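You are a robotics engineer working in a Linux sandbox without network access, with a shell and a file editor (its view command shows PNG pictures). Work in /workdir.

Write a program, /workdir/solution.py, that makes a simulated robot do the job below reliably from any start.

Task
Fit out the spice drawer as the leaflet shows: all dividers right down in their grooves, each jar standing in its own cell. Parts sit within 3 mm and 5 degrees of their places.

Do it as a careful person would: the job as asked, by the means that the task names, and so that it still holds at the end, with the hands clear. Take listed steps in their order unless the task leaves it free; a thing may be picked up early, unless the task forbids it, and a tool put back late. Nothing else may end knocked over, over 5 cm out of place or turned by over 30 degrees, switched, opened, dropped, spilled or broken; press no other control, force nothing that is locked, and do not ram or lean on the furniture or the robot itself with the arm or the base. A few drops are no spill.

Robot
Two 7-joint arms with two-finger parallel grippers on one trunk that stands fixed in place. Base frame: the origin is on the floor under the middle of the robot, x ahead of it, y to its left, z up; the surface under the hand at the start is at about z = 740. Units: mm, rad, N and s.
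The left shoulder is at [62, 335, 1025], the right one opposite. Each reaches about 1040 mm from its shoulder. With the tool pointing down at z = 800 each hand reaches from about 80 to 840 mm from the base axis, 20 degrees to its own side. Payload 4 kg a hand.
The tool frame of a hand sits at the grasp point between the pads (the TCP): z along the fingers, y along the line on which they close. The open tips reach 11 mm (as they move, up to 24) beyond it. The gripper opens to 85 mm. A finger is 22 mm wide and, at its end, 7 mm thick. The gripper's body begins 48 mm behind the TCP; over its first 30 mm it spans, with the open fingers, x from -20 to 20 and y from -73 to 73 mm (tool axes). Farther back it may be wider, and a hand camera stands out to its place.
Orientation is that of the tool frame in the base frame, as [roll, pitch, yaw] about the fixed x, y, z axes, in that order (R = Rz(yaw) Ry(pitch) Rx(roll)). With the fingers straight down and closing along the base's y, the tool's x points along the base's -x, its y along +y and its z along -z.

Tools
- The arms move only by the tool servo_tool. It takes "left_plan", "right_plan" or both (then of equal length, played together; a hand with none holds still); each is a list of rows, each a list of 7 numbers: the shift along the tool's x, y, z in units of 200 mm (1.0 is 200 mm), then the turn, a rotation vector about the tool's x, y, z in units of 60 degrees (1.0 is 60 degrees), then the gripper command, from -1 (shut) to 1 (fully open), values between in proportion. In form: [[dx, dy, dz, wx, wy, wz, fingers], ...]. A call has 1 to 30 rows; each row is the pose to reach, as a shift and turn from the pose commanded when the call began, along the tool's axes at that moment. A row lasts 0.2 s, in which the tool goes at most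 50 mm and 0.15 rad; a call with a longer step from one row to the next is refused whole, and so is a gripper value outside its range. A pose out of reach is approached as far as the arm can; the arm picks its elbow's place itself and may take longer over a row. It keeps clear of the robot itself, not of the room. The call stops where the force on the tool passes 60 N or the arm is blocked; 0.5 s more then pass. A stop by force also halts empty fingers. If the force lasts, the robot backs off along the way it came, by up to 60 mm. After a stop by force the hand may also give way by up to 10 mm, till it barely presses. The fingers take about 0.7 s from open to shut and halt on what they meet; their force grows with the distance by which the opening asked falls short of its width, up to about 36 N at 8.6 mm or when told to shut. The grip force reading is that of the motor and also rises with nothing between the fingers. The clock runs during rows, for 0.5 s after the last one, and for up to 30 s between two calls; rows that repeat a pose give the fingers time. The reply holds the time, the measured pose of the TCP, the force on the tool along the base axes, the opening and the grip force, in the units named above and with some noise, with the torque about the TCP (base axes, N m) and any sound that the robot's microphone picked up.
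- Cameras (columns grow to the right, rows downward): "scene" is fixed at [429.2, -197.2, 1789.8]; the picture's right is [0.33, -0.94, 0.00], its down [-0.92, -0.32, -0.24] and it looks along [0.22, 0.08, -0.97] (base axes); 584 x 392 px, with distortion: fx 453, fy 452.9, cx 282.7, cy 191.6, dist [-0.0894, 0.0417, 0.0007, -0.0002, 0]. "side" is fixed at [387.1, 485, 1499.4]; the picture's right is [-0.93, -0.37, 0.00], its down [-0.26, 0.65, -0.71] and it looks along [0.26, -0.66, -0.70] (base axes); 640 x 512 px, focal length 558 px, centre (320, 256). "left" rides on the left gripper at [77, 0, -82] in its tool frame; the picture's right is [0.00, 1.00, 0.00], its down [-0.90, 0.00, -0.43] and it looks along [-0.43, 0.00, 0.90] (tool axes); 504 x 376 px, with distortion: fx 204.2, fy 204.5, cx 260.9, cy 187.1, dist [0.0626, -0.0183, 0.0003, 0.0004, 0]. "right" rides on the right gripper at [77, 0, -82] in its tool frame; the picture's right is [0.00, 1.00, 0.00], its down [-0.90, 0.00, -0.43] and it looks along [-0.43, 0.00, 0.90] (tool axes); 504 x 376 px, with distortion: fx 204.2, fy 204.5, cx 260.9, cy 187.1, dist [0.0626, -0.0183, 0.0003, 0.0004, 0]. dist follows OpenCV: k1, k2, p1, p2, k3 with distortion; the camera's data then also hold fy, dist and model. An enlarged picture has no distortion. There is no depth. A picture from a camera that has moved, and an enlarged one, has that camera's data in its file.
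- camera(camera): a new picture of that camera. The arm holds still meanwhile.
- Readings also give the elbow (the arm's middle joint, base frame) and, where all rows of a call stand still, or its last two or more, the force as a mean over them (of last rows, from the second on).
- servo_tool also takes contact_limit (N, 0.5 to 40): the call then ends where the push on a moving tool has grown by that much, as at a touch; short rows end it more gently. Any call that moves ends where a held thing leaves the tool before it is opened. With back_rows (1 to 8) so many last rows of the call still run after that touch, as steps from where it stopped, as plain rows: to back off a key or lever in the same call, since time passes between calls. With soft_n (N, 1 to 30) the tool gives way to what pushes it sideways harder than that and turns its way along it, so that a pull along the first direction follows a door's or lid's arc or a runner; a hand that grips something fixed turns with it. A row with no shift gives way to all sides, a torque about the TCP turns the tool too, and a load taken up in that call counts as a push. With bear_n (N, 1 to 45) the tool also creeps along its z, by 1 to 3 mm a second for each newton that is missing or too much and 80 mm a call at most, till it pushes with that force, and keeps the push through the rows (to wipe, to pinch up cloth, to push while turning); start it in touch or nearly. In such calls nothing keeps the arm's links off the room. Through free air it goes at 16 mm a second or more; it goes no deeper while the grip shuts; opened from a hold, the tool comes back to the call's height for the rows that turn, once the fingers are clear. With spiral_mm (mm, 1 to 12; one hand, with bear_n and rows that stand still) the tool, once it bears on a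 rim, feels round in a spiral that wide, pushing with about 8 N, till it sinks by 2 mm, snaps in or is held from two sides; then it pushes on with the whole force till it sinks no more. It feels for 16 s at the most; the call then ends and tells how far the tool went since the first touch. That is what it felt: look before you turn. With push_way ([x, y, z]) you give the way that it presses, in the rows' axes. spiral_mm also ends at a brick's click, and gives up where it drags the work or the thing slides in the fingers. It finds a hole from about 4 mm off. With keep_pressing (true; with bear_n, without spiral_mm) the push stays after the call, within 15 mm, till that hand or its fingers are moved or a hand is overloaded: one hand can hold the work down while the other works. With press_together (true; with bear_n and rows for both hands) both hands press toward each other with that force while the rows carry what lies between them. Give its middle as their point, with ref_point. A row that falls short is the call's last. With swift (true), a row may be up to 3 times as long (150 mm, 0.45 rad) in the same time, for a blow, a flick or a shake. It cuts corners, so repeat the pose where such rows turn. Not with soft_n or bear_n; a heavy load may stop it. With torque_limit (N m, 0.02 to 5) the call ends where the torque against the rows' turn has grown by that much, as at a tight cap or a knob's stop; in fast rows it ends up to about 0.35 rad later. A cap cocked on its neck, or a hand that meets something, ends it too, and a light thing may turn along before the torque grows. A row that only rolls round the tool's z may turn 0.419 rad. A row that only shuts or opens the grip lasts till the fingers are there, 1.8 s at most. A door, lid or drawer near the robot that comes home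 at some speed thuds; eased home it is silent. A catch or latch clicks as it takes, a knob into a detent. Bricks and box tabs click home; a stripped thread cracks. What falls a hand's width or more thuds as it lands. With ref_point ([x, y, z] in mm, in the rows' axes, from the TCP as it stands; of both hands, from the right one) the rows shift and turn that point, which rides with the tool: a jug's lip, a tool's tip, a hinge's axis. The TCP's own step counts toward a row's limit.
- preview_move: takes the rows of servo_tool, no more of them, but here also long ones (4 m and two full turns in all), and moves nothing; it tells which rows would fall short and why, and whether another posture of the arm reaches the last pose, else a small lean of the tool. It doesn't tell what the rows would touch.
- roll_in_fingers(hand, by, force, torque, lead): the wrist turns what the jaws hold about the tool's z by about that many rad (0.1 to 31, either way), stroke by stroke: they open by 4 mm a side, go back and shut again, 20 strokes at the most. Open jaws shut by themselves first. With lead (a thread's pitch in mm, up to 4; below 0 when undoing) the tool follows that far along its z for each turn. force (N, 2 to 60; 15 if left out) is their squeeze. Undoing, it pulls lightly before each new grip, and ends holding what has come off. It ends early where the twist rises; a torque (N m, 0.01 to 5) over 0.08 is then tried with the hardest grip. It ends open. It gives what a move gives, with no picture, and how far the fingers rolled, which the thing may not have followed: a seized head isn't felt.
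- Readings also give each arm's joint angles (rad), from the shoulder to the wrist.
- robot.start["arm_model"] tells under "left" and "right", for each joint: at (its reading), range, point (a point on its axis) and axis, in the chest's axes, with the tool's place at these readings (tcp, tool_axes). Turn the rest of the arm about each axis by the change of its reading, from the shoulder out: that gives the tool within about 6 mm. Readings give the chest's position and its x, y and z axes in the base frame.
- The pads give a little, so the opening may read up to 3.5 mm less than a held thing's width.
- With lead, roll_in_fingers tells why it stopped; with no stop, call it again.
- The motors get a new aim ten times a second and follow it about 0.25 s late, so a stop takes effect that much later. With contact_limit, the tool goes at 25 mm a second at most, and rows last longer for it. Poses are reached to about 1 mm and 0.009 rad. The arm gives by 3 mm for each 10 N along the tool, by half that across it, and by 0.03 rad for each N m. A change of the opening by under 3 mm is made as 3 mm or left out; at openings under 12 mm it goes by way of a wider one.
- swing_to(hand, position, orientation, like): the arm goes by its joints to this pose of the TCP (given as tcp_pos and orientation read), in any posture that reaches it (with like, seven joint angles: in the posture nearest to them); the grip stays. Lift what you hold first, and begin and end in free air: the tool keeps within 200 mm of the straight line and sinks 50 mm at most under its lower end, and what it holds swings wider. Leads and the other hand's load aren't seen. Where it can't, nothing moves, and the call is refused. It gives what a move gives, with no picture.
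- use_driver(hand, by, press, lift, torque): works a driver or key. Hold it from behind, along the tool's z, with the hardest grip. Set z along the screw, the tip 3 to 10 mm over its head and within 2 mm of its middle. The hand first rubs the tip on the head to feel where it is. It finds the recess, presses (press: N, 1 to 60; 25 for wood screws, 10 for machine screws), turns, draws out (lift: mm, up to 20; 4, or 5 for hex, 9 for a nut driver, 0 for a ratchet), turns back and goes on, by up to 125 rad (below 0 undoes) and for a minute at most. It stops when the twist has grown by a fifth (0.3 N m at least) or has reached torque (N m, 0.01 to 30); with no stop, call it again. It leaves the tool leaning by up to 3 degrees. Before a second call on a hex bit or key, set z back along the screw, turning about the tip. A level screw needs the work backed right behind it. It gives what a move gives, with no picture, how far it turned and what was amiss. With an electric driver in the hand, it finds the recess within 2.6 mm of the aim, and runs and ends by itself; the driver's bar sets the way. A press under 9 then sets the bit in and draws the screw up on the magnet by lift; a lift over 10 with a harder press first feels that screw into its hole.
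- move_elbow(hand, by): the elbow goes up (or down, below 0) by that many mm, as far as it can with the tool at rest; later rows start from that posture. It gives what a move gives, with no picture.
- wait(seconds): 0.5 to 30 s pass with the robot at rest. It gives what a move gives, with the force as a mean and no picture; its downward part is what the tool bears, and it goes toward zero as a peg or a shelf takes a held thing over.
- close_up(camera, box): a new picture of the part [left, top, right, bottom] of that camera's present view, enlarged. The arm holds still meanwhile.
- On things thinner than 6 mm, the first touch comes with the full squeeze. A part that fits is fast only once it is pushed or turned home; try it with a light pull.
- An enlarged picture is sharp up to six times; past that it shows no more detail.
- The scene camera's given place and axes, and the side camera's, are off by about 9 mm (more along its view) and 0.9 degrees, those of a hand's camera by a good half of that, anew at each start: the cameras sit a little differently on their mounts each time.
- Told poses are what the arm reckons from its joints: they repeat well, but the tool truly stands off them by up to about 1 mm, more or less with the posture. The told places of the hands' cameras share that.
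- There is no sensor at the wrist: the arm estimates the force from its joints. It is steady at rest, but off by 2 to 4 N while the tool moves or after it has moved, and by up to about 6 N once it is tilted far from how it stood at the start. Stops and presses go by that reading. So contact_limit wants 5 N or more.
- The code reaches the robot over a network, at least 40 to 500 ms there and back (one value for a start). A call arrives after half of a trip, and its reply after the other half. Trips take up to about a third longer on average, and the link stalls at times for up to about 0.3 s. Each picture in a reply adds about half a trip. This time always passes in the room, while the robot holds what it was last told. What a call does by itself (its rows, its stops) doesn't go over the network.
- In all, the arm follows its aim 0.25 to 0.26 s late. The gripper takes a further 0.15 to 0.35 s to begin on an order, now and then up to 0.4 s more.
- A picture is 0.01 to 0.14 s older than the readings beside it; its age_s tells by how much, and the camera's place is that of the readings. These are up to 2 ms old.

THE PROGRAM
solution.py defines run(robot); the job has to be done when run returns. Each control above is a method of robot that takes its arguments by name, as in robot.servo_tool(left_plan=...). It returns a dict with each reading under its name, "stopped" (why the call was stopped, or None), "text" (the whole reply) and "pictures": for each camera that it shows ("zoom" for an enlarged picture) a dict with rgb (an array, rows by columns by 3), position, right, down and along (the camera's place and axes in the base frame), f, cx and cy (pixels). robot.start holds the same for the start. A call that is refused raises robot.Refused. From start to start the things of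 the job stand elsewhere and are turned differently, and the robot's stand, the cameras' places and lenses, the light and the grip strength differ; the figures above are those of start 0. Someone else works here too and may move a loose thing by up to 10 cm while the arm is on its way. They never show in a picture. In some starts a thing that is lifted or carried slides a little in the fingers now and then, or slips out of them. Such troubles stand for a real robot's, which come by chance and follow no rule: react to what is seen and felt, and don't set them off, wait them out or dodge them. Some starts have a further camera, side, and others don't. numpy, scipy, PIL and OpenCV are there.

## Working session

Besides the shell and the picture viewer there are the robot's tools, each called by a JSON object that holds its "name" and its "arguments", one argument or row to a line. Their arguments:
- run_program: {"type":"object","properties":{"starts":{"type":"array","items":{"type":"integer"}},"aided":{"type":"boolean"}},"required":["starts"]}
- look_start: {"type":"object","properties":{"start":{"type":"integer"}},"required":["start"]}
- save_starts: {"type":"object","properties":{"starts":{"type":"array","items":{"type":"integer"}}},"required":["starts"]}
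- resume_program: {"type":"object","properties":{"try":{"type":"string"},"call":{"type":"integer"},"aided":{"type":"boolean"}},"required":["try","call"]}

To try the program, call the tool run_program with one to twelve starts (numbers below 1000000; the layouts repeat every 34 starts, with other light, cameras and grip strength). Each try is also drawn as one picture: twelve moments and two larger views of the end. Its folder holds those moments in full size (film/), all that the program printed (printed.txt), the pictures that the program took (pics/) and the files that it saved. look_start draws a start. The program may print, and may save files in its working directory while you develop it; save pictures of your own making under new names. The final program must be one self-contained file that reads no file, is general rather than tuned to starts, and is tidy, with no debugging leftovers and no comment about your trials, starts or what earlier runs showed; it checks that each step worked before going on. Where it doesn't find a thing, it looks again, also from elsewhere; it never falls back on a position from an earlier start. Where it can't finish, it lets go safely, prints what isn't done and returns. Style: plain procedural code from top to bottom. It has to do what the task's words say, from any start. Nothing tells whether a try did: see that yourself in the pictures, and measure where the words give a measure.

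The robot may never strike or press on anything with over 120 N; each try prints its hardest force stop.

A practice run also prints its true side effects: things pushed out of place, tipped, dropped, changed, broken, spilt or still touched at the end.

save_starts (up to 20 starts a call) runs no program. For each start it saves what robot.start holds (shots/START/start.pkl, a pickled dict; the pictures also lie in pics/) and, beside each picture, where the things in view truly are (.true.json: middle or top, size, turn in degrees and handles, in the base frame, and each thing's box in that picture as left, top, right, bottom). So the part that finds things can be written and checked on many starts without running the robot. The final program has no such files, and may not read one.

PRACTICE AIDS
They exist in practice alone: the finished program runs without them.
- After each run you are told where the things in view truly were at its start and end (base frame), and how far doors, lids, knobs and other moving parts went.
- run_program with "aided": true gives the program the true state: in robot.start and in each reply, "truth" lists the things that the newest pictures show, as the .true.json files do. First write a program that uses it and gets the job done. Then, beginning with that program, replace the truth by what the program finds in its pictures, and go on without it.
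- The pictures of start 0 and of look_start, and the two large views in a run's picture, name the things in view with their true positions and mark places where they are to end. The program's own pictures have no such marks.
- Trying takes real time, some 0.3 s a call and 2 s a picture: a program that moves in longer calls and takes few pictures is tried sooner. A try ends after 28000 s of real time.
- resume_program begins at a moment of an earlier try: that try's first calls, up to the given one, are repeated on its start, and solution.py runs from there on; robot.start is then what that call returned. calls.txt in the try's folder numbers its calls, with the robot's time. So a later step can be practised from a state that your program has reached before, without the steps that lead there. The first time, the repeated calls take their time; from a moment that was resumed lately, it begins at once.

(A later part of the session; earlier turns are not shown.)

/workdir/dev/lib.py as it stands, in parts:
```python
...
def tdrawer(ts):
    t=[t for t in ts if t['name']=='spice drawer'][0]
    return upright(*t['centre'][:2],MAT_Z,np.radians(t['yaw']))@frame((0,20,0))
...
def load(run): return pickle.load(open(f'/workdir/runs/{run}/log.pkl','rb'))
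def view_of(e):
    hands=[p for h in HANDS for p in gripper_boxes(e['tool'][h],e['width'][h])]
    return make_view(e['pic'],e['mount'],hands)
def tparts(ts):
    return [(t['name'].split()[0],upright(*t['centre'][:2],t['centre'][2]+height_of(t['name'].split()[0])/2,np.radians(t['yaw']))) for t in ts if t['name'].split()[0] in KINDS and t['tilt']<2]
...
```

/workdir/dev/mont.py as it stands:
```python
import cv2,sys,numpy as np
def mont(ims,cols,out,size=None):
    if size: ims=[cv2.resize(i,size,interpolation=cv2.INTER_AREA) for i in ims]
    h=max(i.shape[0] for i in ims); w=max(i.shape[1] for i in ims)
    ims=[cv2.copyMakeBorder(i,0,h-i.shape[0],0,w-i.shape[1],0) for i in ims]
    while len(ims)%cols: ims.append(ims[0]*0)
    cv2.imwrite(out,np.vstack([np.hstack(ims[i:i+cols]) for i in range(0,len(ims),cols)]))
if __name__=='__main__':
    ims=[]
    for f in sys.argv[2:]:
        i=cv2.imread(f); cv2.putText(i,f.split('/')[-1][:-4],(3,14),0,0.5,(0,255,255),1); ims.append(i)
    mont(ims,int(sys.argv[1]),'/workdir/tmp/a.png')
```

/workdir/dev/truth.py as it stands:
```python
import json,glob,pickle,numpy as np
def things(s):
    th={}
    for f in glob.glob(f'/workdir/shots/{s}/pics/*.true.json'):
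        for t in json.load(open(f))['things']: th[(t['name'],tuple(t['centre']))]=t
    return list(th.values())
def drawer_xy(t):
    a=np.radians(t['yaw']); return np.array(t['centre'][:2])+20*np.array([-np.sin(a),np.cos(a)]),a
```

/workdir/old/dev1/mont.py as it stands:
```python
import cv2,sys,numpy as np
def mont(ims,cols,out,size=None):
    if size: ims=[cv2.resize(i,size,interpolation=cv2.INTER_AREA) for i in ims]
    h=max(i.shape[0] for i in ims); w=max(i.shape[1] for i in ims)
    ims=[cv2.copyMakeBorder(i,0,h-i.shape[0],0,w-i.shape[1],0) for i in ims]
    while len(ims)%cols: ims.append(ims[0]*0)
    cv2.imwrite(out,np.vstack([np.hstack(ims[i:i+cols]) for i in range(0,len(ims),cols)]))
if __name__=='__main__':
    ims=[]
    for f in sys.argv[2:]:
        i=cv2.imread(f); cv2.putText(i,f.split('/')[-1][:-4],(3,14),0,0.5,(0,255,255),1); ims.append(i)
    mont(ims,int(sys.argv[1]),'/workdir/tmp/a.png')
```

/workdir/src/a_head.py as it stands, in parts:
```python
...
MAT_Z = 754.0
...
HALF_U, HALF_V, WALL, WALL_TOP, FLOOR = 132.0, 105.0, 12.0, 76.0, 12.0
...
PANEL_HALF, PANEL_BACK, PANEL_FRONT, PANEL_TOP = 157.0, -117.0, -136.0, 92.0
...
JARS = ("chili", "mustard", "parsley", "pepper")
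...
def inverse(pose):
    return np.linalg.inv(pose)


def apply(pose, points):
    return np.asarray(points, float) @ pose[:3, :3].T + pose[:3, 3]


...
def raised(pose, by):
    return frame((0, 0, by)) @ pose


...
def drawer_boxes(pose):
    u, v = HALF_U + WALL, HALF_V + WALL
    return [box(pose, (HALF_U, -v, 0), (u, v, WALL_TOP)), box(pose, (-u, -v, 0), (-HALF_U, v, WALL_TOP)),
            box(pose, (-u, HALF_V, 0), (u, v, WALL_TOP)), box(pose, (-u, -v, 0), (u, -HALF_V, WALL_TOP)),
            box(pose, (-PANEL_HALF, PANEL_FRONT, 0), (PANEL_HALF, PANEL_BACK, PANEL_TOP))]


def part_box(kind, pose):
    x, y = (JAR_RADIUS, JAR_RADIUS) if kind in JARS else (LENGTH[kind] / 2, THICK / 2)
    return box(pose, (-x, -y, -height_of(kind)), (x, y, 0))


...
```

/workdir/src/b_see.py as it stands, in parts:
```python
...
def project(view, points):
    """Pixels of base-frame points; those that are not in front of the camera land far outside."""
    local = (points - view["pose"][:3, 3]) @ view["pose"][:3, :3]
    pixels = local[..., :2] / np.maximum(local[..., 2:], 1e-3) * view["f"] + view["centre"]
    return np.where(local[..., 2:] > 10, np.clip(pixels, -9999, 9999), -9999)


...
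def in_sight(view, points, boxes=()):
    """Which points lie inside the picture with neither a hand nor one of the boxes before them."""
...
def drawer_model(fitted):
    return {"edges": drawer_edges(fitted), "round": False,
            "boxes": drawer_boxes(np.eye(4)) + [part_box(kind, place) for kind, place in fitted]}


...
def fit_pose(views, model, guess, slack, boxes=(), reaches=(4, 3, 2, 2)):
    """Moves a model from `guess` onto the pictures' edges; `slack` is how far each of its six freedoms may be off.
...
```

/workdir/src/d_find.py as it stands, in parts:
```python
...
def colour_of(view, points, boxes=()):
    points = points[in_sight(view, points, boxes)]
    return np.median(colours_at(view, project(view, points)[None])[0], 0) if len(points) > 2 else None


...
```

View /workdir/tmp/a.png

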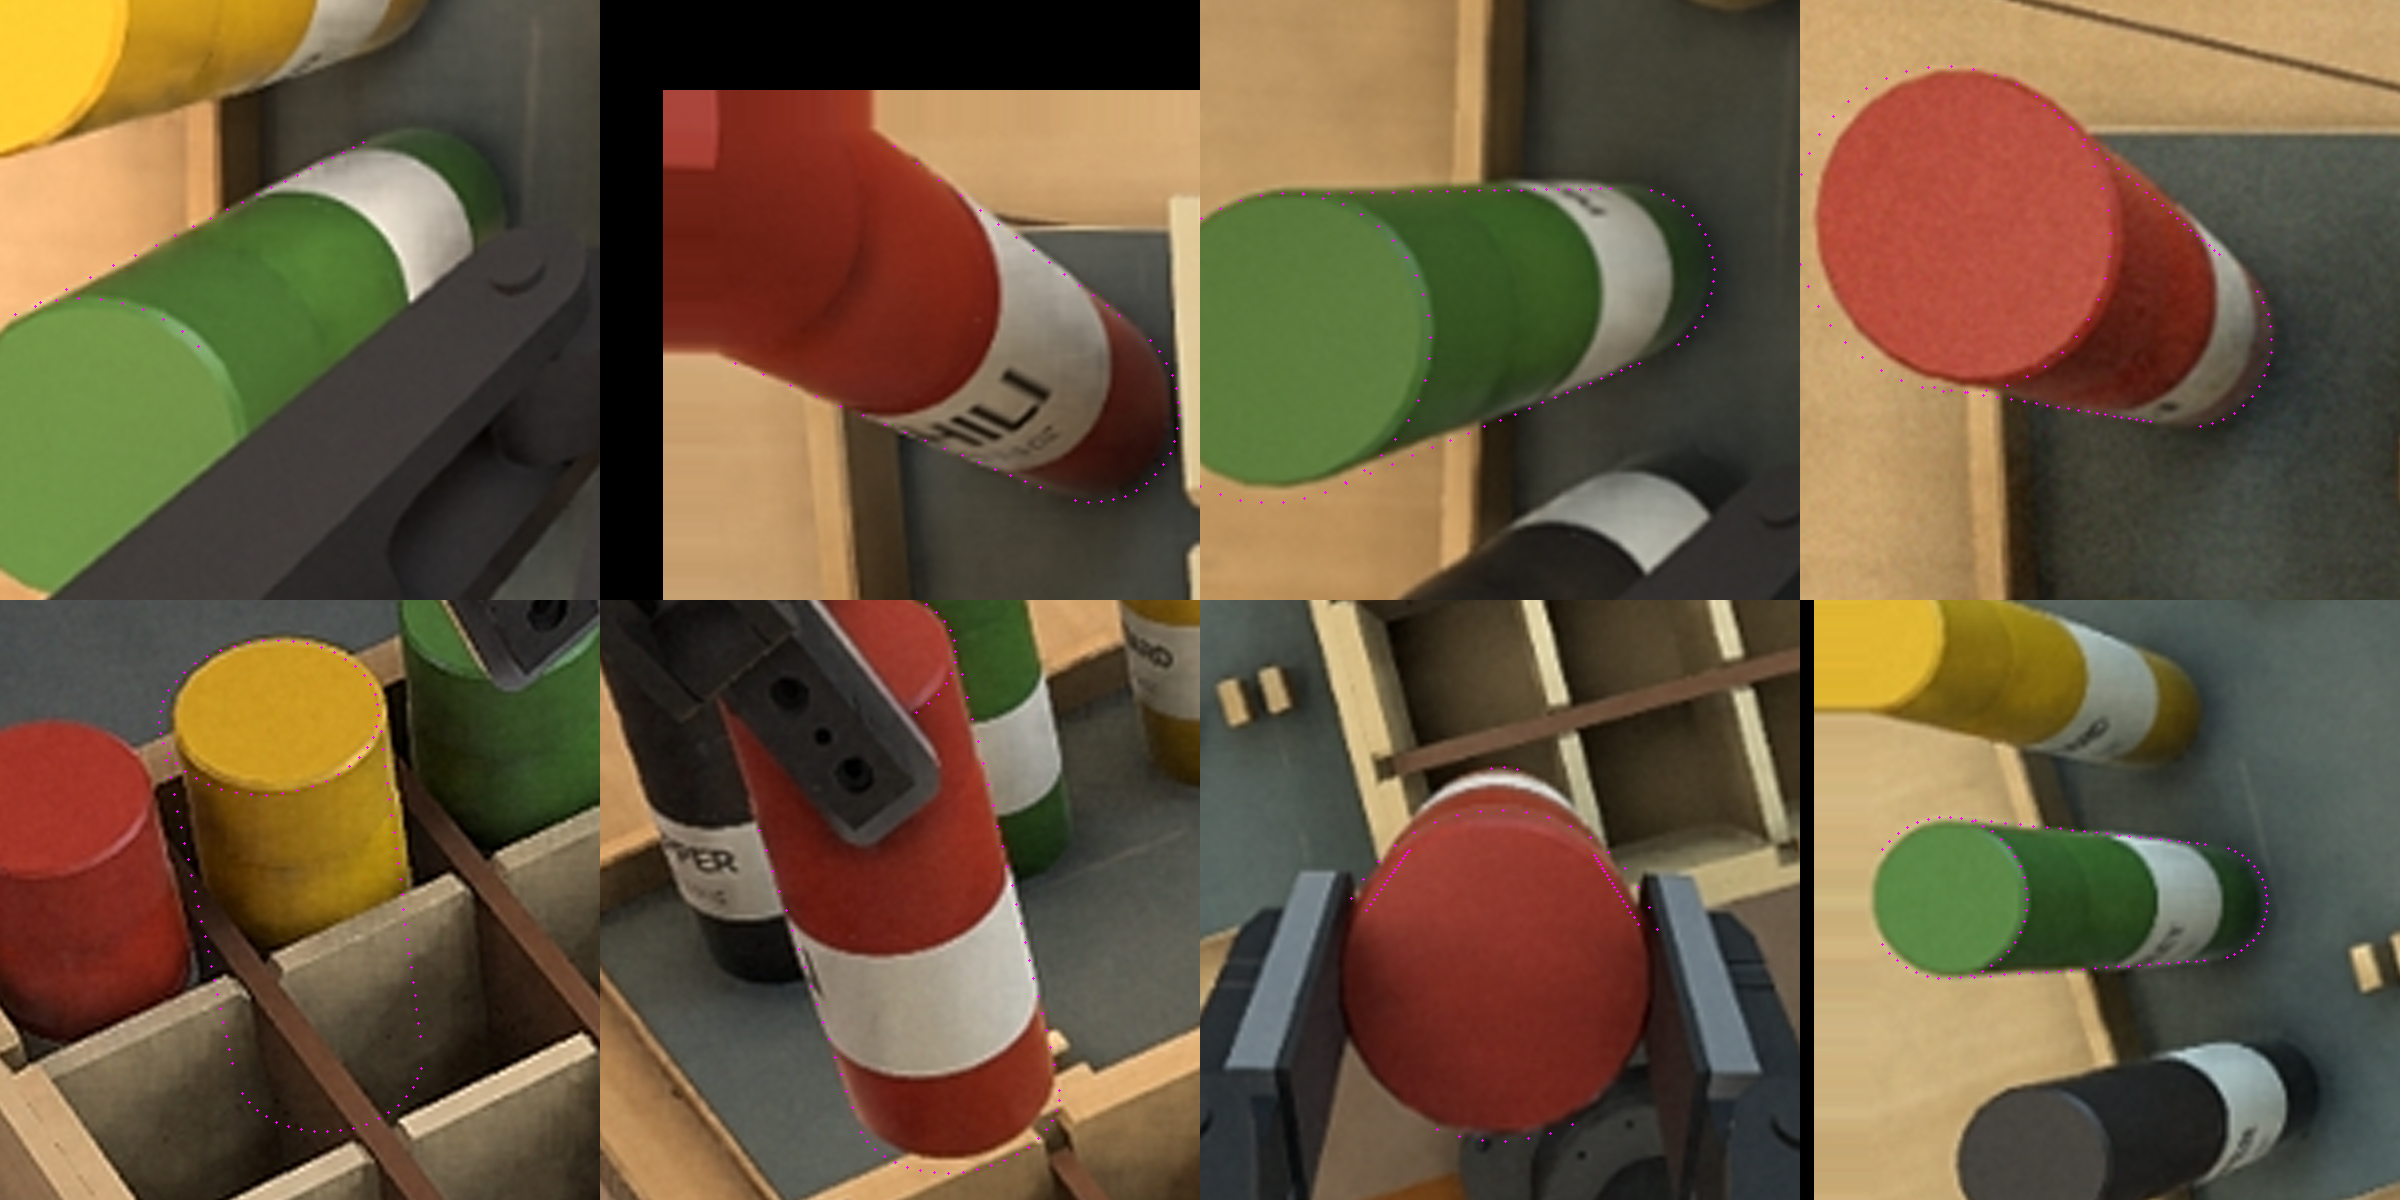

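```bash
cd /workdir/dev && cat > t_jar2.py <<'E'
from lib import *
data=[]
for run in sorted(glob.glob('/workdir/runs/012*'))+['011_start14']:
    L=load(run.split('/')[-1])
    for e in L:
        if e['camera']=='scene' or e['tag'] in('calib','find') or not e['truth']: continue
        v=view_of(e); td=tdrawer(e['truth'])
        if e['tag'].startswith(('held','after','slide')):
            s,sh=fit_pose([v],drawer_model(e['fitted']),td,(5,5,5,0.005,0.005,0.02))
            if sh<0.85: continue
            dz=s[2,3]-MAT_Z
        else: dz=e['drawer'][2,3]-MAT_Z
        for k,p in tparts(e['truth']):
            if k in JARS and abs(p[2,3]-844)<1 and np.linalg.norm(p[:3,3]-v['pose'][:3,3])<330: data.append((v,raised(p,dz),k))
data=data[::3]; print(len(data))
ang=np.radians(np.arange(0,360,8))
def strength(r,z,which):
    tot=n=0
    for v,p,k in data:
        if 'g' not in v:
            g=cv2.GaussianBlur(v['image'],(0,0),0.7); v['g']=np.linalg.norm(np.hypot(cv2.Sobel(g,-1,1,0),cv2.Sobel(g,-1,0,1)),axis=2)
        out=np.c_[np.cos(ang),np.sin(ang),0*ang]; pts=apply(p,out*r+(0,0,z)); d=v['pose'][:3,3]-pts; c=((out@p[:3,:3].T)*d).sum(1)/np.linalg.norm(d,axis=1)
        m=(c>0.15) if which=='near' else (c<-0.1)
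        m&=in_sight(v,pts)
        if m.sum(): tot+=np.sqrt(cv2.remap(v['g'],project(v,pts[m]).astype(np.float32)[None],None,cv2.INTER_LINEAR)).sum(); n+=m.sum()
    return tot/n
for which in('far','near'):
    print(which)
    for z in (1,0,-1,-2,-3): print(z,np.array([strength(r,z,which) for r in (19,19.5,20,20.5,21,21.5,22,22.5)]))
print([(z,round(strength(22,z,'near'),1)) for z in range(-20,-95,-1)])
E
python3 t_jar2.py
```

```text
148
far
1 [ 9.63 11.22 12.54 13.29 13.32 12.53 11.    9.2 ]
0 [ 7.65  9.49 11.29 12.65 13.36 13.4  12.63 11.17]
-1 [ 6.04  7.49  9.25 11.05 12.51 13.25 13.26 12.47]
-2 [ 5.12  6.24  7.64  9.18 10.73 12.04 12.78 12.82]
-3 [ 4.58  5.45  6.6   7.9   9.29 10.54 11.49 12.02]
near
1 [ 6.59  8.06  9.41 10.54 11.35 11.75 11.52 10.77]
0 [ 8.2   9.59 10.67 11.3  11.46 11.19 10.44  9.49]
-1 [ 9.73 10.63 11.01 11.07 10.74  9.96  9.02  8.1 ]
-2 [10.35 10.68 10.63 10.22  9.45  8.53  7.71  7.1 ]
-3 [10.24 10.15  9.75  9.    8.08  7.4   6.94  6.7 ]
[(-20, np.float64(6.2)), (-21, np.float64(6.1)), (-22, np.float64(5.9)), (-23, np.float64(5.9)), (-24, np.float64(5.9)), (-25, np.float64(5.9)), (-26, np.float64(6.0)), (-27, np.float64(6.0)), (-28, np.float64(6.1)), (-29, np.float64(6.3)), (-30, np.float64(6.4)), (-31, np.float64(6.6)), (-32, np.float64(6.8)), (-33, np.float64(7.2)), (-34, np.float64(7.7)), (-35, np.float64(8.4)), (-36, np.float64(9.4)), (-37, np.float64(10.8)), (-38, np.float64(12.8)), (-39, np.float64(14.9)), (-40, np.float64(16.2)), (-41, np.float64(16.1)), (-42, np.float64(14.8)), (-43, np.float64(13.2)), (-44, np.float64(11.8)), (-45, np.float64(10.7)), (-46, np.float64(10.0)), (-47, np.float64(9.6)), (-48, np.float64(9.3)), (-49, np.float64(8.9)), (-50, np.float64(8.7)), (-51, np.float64(8.6)), (-52, np.float64(8.5)), (-53, np.float64(8.5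)), (-54, np.float64(8.4)), (-55, np.float64(8.3)), (-56, np.float64(8.2)), (-57, np.float64(8.3)), (-58, np.float64(8.3)), (-59, np.float64(8.5)), (-60, np.float64(8.6)), (-61, np.float64(9.0)), (-62, np.float64(9.6)), (-63, np.float64(10.4)), (-64, np.float64(11.7)), (-65, np.float64(13.1)), (-66, np.float64(14.3)), (-67, np.float64(14.7)), (-68, np.float64(14.1)), (-69, np.float64(13.0)), (-70, np.float64(11.7)), (-71, np.float64(10.4)), (-72, np.float64(9.4)), (-73, np.float64(8.7)), (-74, np.float64(8.1)), (-75, np.float64(7.8)), (-76, np.float64(7.6)), (-77, np.float64(7.6)), (-78, np.float64(7.6)), (-79, np.float64(7.6)), (-80, np.float64(7.7)), (-81, np.float64(7.8)), (-82, np.float64(8.0)), (-83, np.float64(8.2)), (-84, np.float64(8.5)), (-85, np.float64(8.7)), (-86, np.float64(8.6)), (-87, np.float64(8.4)), (-88, np.float64(8.0)), (-89, np.float64(7.7)), (-90, np.float64(7.4)), (-91, np.float64(7.2)), (-92, np.float64(7.1)), (-93, np.float64(6.9)), (-94, np.float64(6.8))]
```

```bash
cd /workdir/dev && cat > t_col2.py <<'E'
from lib import *
import collections
R=collections.defaultdict(list)
def f(c): c=np.array(c)+2; return np.array([np.log(c[0]/c[1]),np.log(c[2]/c[1]),np.log(c.max())])
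for run in sorted(glob.glob('/workdir/runs/012*'))+['011_start14']:
    L=load(run.split('/')[-1])
    for e in L[::2]:
        if e['tag'] in('calib','find','drop') or not e['truth'] or e['camera']=='scene': continue
        v=view_of(e); td=tdrawer(e['truth']); parts=tparts(e['truth'])
        px=v['image'][::4,::4].reshape(-1,3); lum=px.sum(1); hi=px[(lum>np.percentile(lum,60))&(px.max(1)<250)&(px[:,0]>1.15*px[:,2])]
        ref=f(np.median(hi,0))
        boxes=drawer_boxes(td)+[part_box(k,p) for k,p in parts if k not in JARS]
        def add(name,pts,bx=boxes):
            c=colour_of(v,pts,bx)
            if c is not None: R[name].append(np.r_[f(c),f(c)-ref])
        add('rim',apply(td,[(x,HALF_V+6,WALL_TOP) for x in range(-108,109,18)]))
        add('panel',apply(td,[(x,PANEL_BACK-9,PANEL_TOP) for x in range(-108,109,18)]))
        add('wall',apply(td,[(s*(HALF_U+WALL),y,40) for y in range(-90,91,18) for s in(-1,1)]))
        add('mat',apply(td,[(s*(HALF_U+WALL+15),y,0) for y in range(-90,91,18) for s in(-1,1)]))
        for k,p in parts:
            if k in JARS:
                add(k+' top',apply(p,list(product((-9,0,9),(-9,0,9),[0]))))
                d=(v['pose'][:3,3]-p[:3,3])*(1,1,0); 
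                if np.linalg.norm(d)>100:
                    d/=np.linalg.norm(d); add(k+' side',np.array([p[:3,3]+22*d-(0,0,z) for z in range(8,36,4)]))
                    add('label',np.array([p[:3,3]+22*d-(0,0,z) for z in (49,51,53,69,71)]))
            else:
                add(k+' top',apply(p,[(x,0,0) for x in (-100,-65,-44,-10,0,10,44,65,100)]))
                y=apply(inverse(p),v['pose'][:3,3])[1]
                if abs(y)>60 and p[2,3]<815: add(k+' side',apply(p,[(x,3*np.sign(y),-z) for z in (8,16) for x in (-100,-65,-44,-10,10,44,65,100)]))
for k in sorted(R):
    a=np.array(R[k]); q=np.percentile(a,[5,50,95],axis=0)
    print(f'{k:13s}',len(a),' | '.join(' '.join(f'{x:5.2f}' for x in q[:,j]) for j in range(6)))
E
python3 t_col2.py
```

```text
chili side    44  1.00  1.08  1.17 | -0.52 -0.40 -0.27 |  4.49  4.66  4.80 |  0.80  0.88  0.96 | -0.17 -0.08  0.03 | -0.77 -0.55 -0.36
chili top     30  0.84  1.07  1.14 | -0.29 -0.25 -0.19 |  4.90  5.12  5.42 |  0.65  0.87  0.93 |  0.02  0.05  0.16 | -0.29 -0.11  0.07
label         286 -0.03  0.06  0.18 | -0.24 -0.10 -0.03 |  4.53  4.92  5.17 | -0.20 -0.13 -0.01 |  0.09  0.20  0.29 | -0.68 -0.29 -0.04
long side     112  0.04  0.15  0.23 | -0.40 -0.33 -0.23 |  4.68  4.90  5.03 | -0.09 -0.02  0.03 | -0.05 -0.01  0.04 | -0.48 -0.30 -0.17
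long top      577  0.06  0.13  0.18 | -0.31 -0.25 -0.19 |  5.06  5.35  5.51 | -0.11 -0.05 -0.00 | -0.04  0.04  0.11 | -0.03  0.18  0.35
mat           175 -0.12  0.02  0.32 | -0.41 -0.11  0.05 |  3.97  4.13  4.85 | -0.28 -0.18  0.11 | -0.13  0.16  0.30 | -1.20 -0.94 -0.31
mustard side  75  0.23  0.31  0.38 | -1.91 -1.59 -1.33 |  4.75  4.92  5.17 |  0.05  0.11  0.18 | -1.55 -1.26 -1.08 | -0.51 -0.29 -0.06
mustard top   49  0.19  0.27  0.31 | -1.51 -1.34 -0.95 |  5.04  5.35  5.55 | -0.01  0.07  0.13 | -1.21 -0.99 -0.61 | -0.19  0.12  0.20
panel         176 -0.05  0.05  0.09 | -0.05  0.01  0.02 |  5.20  5.42  5.54 | -0.19 -0.14 -0.08 |  0.20  0.27  0.33 |  0.13  0.24  0.42
parsley side  82 -0.46 -0.34 -0.23 | -0.88 -0.80 -0.66 |  4.11  4.30  4.53 | -0.63 -0.51 -0.41 | -0.56 -0.48 -0.35 | -1.11 -0.92 -0.65
parsley top   59 -0.38 -0.32 -0.26 | -0.75 -0.69 -0.60 |  4.62  4.82  4.98 | -0.57 -0.49 -0.43 | -0.47 -0.38 -0.22 | -0.55 -0.43 -0.34
pepper side   40  0.03  0.13  0.19 | -0.19 -0.06 -0.02 |  3.54  3.63  3.83 | -0.14 -0.07 -0.00 |  0.15  0.22  0.29 | -1.76 -1.55 -1.42
pepper top    23  0.11  0.13  0.17 | -0.13 -0.06 -0.04 |  3.95  4.06  4.38 | -0.10 -0.08 -0.03 |  0.19  0.24  0.31 | -1.21 -1.12 -0.92
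rim           186  0.13  0.21  0.25 | -0.41 -0.34 -0.27 |  5.19  5.36  5.51 | -0.03  0.02  0.06 | -0.12 -0.05  0.01 |  0.05  0.21  0.35
short side    167  0.31  0.52  0.65 | -0.77 -0.59 -0.28 |  3.78  4.08  4.30 |  0.14  0.34  0.47 | -0.50 -0.30  0.01 | -1.35 -1.04 -0.81
short top     474  0.25  0.37  0.43 | -0.37 -0.29 -0.18 |  4.44  4.73  4.90 |  0.04  0.17  0.23 | -0.11 -0.00  0.07 | -0.69 -0.41 -0.23
wall          177  0.15  0.26  0.37 | -0.53 -0.37 -0.30 |  4.68  4.87  5.07 |  0.01  0.07  0.16 | -0.30 -0.09  0.00 | -0.50 -0.29 -0.01
```

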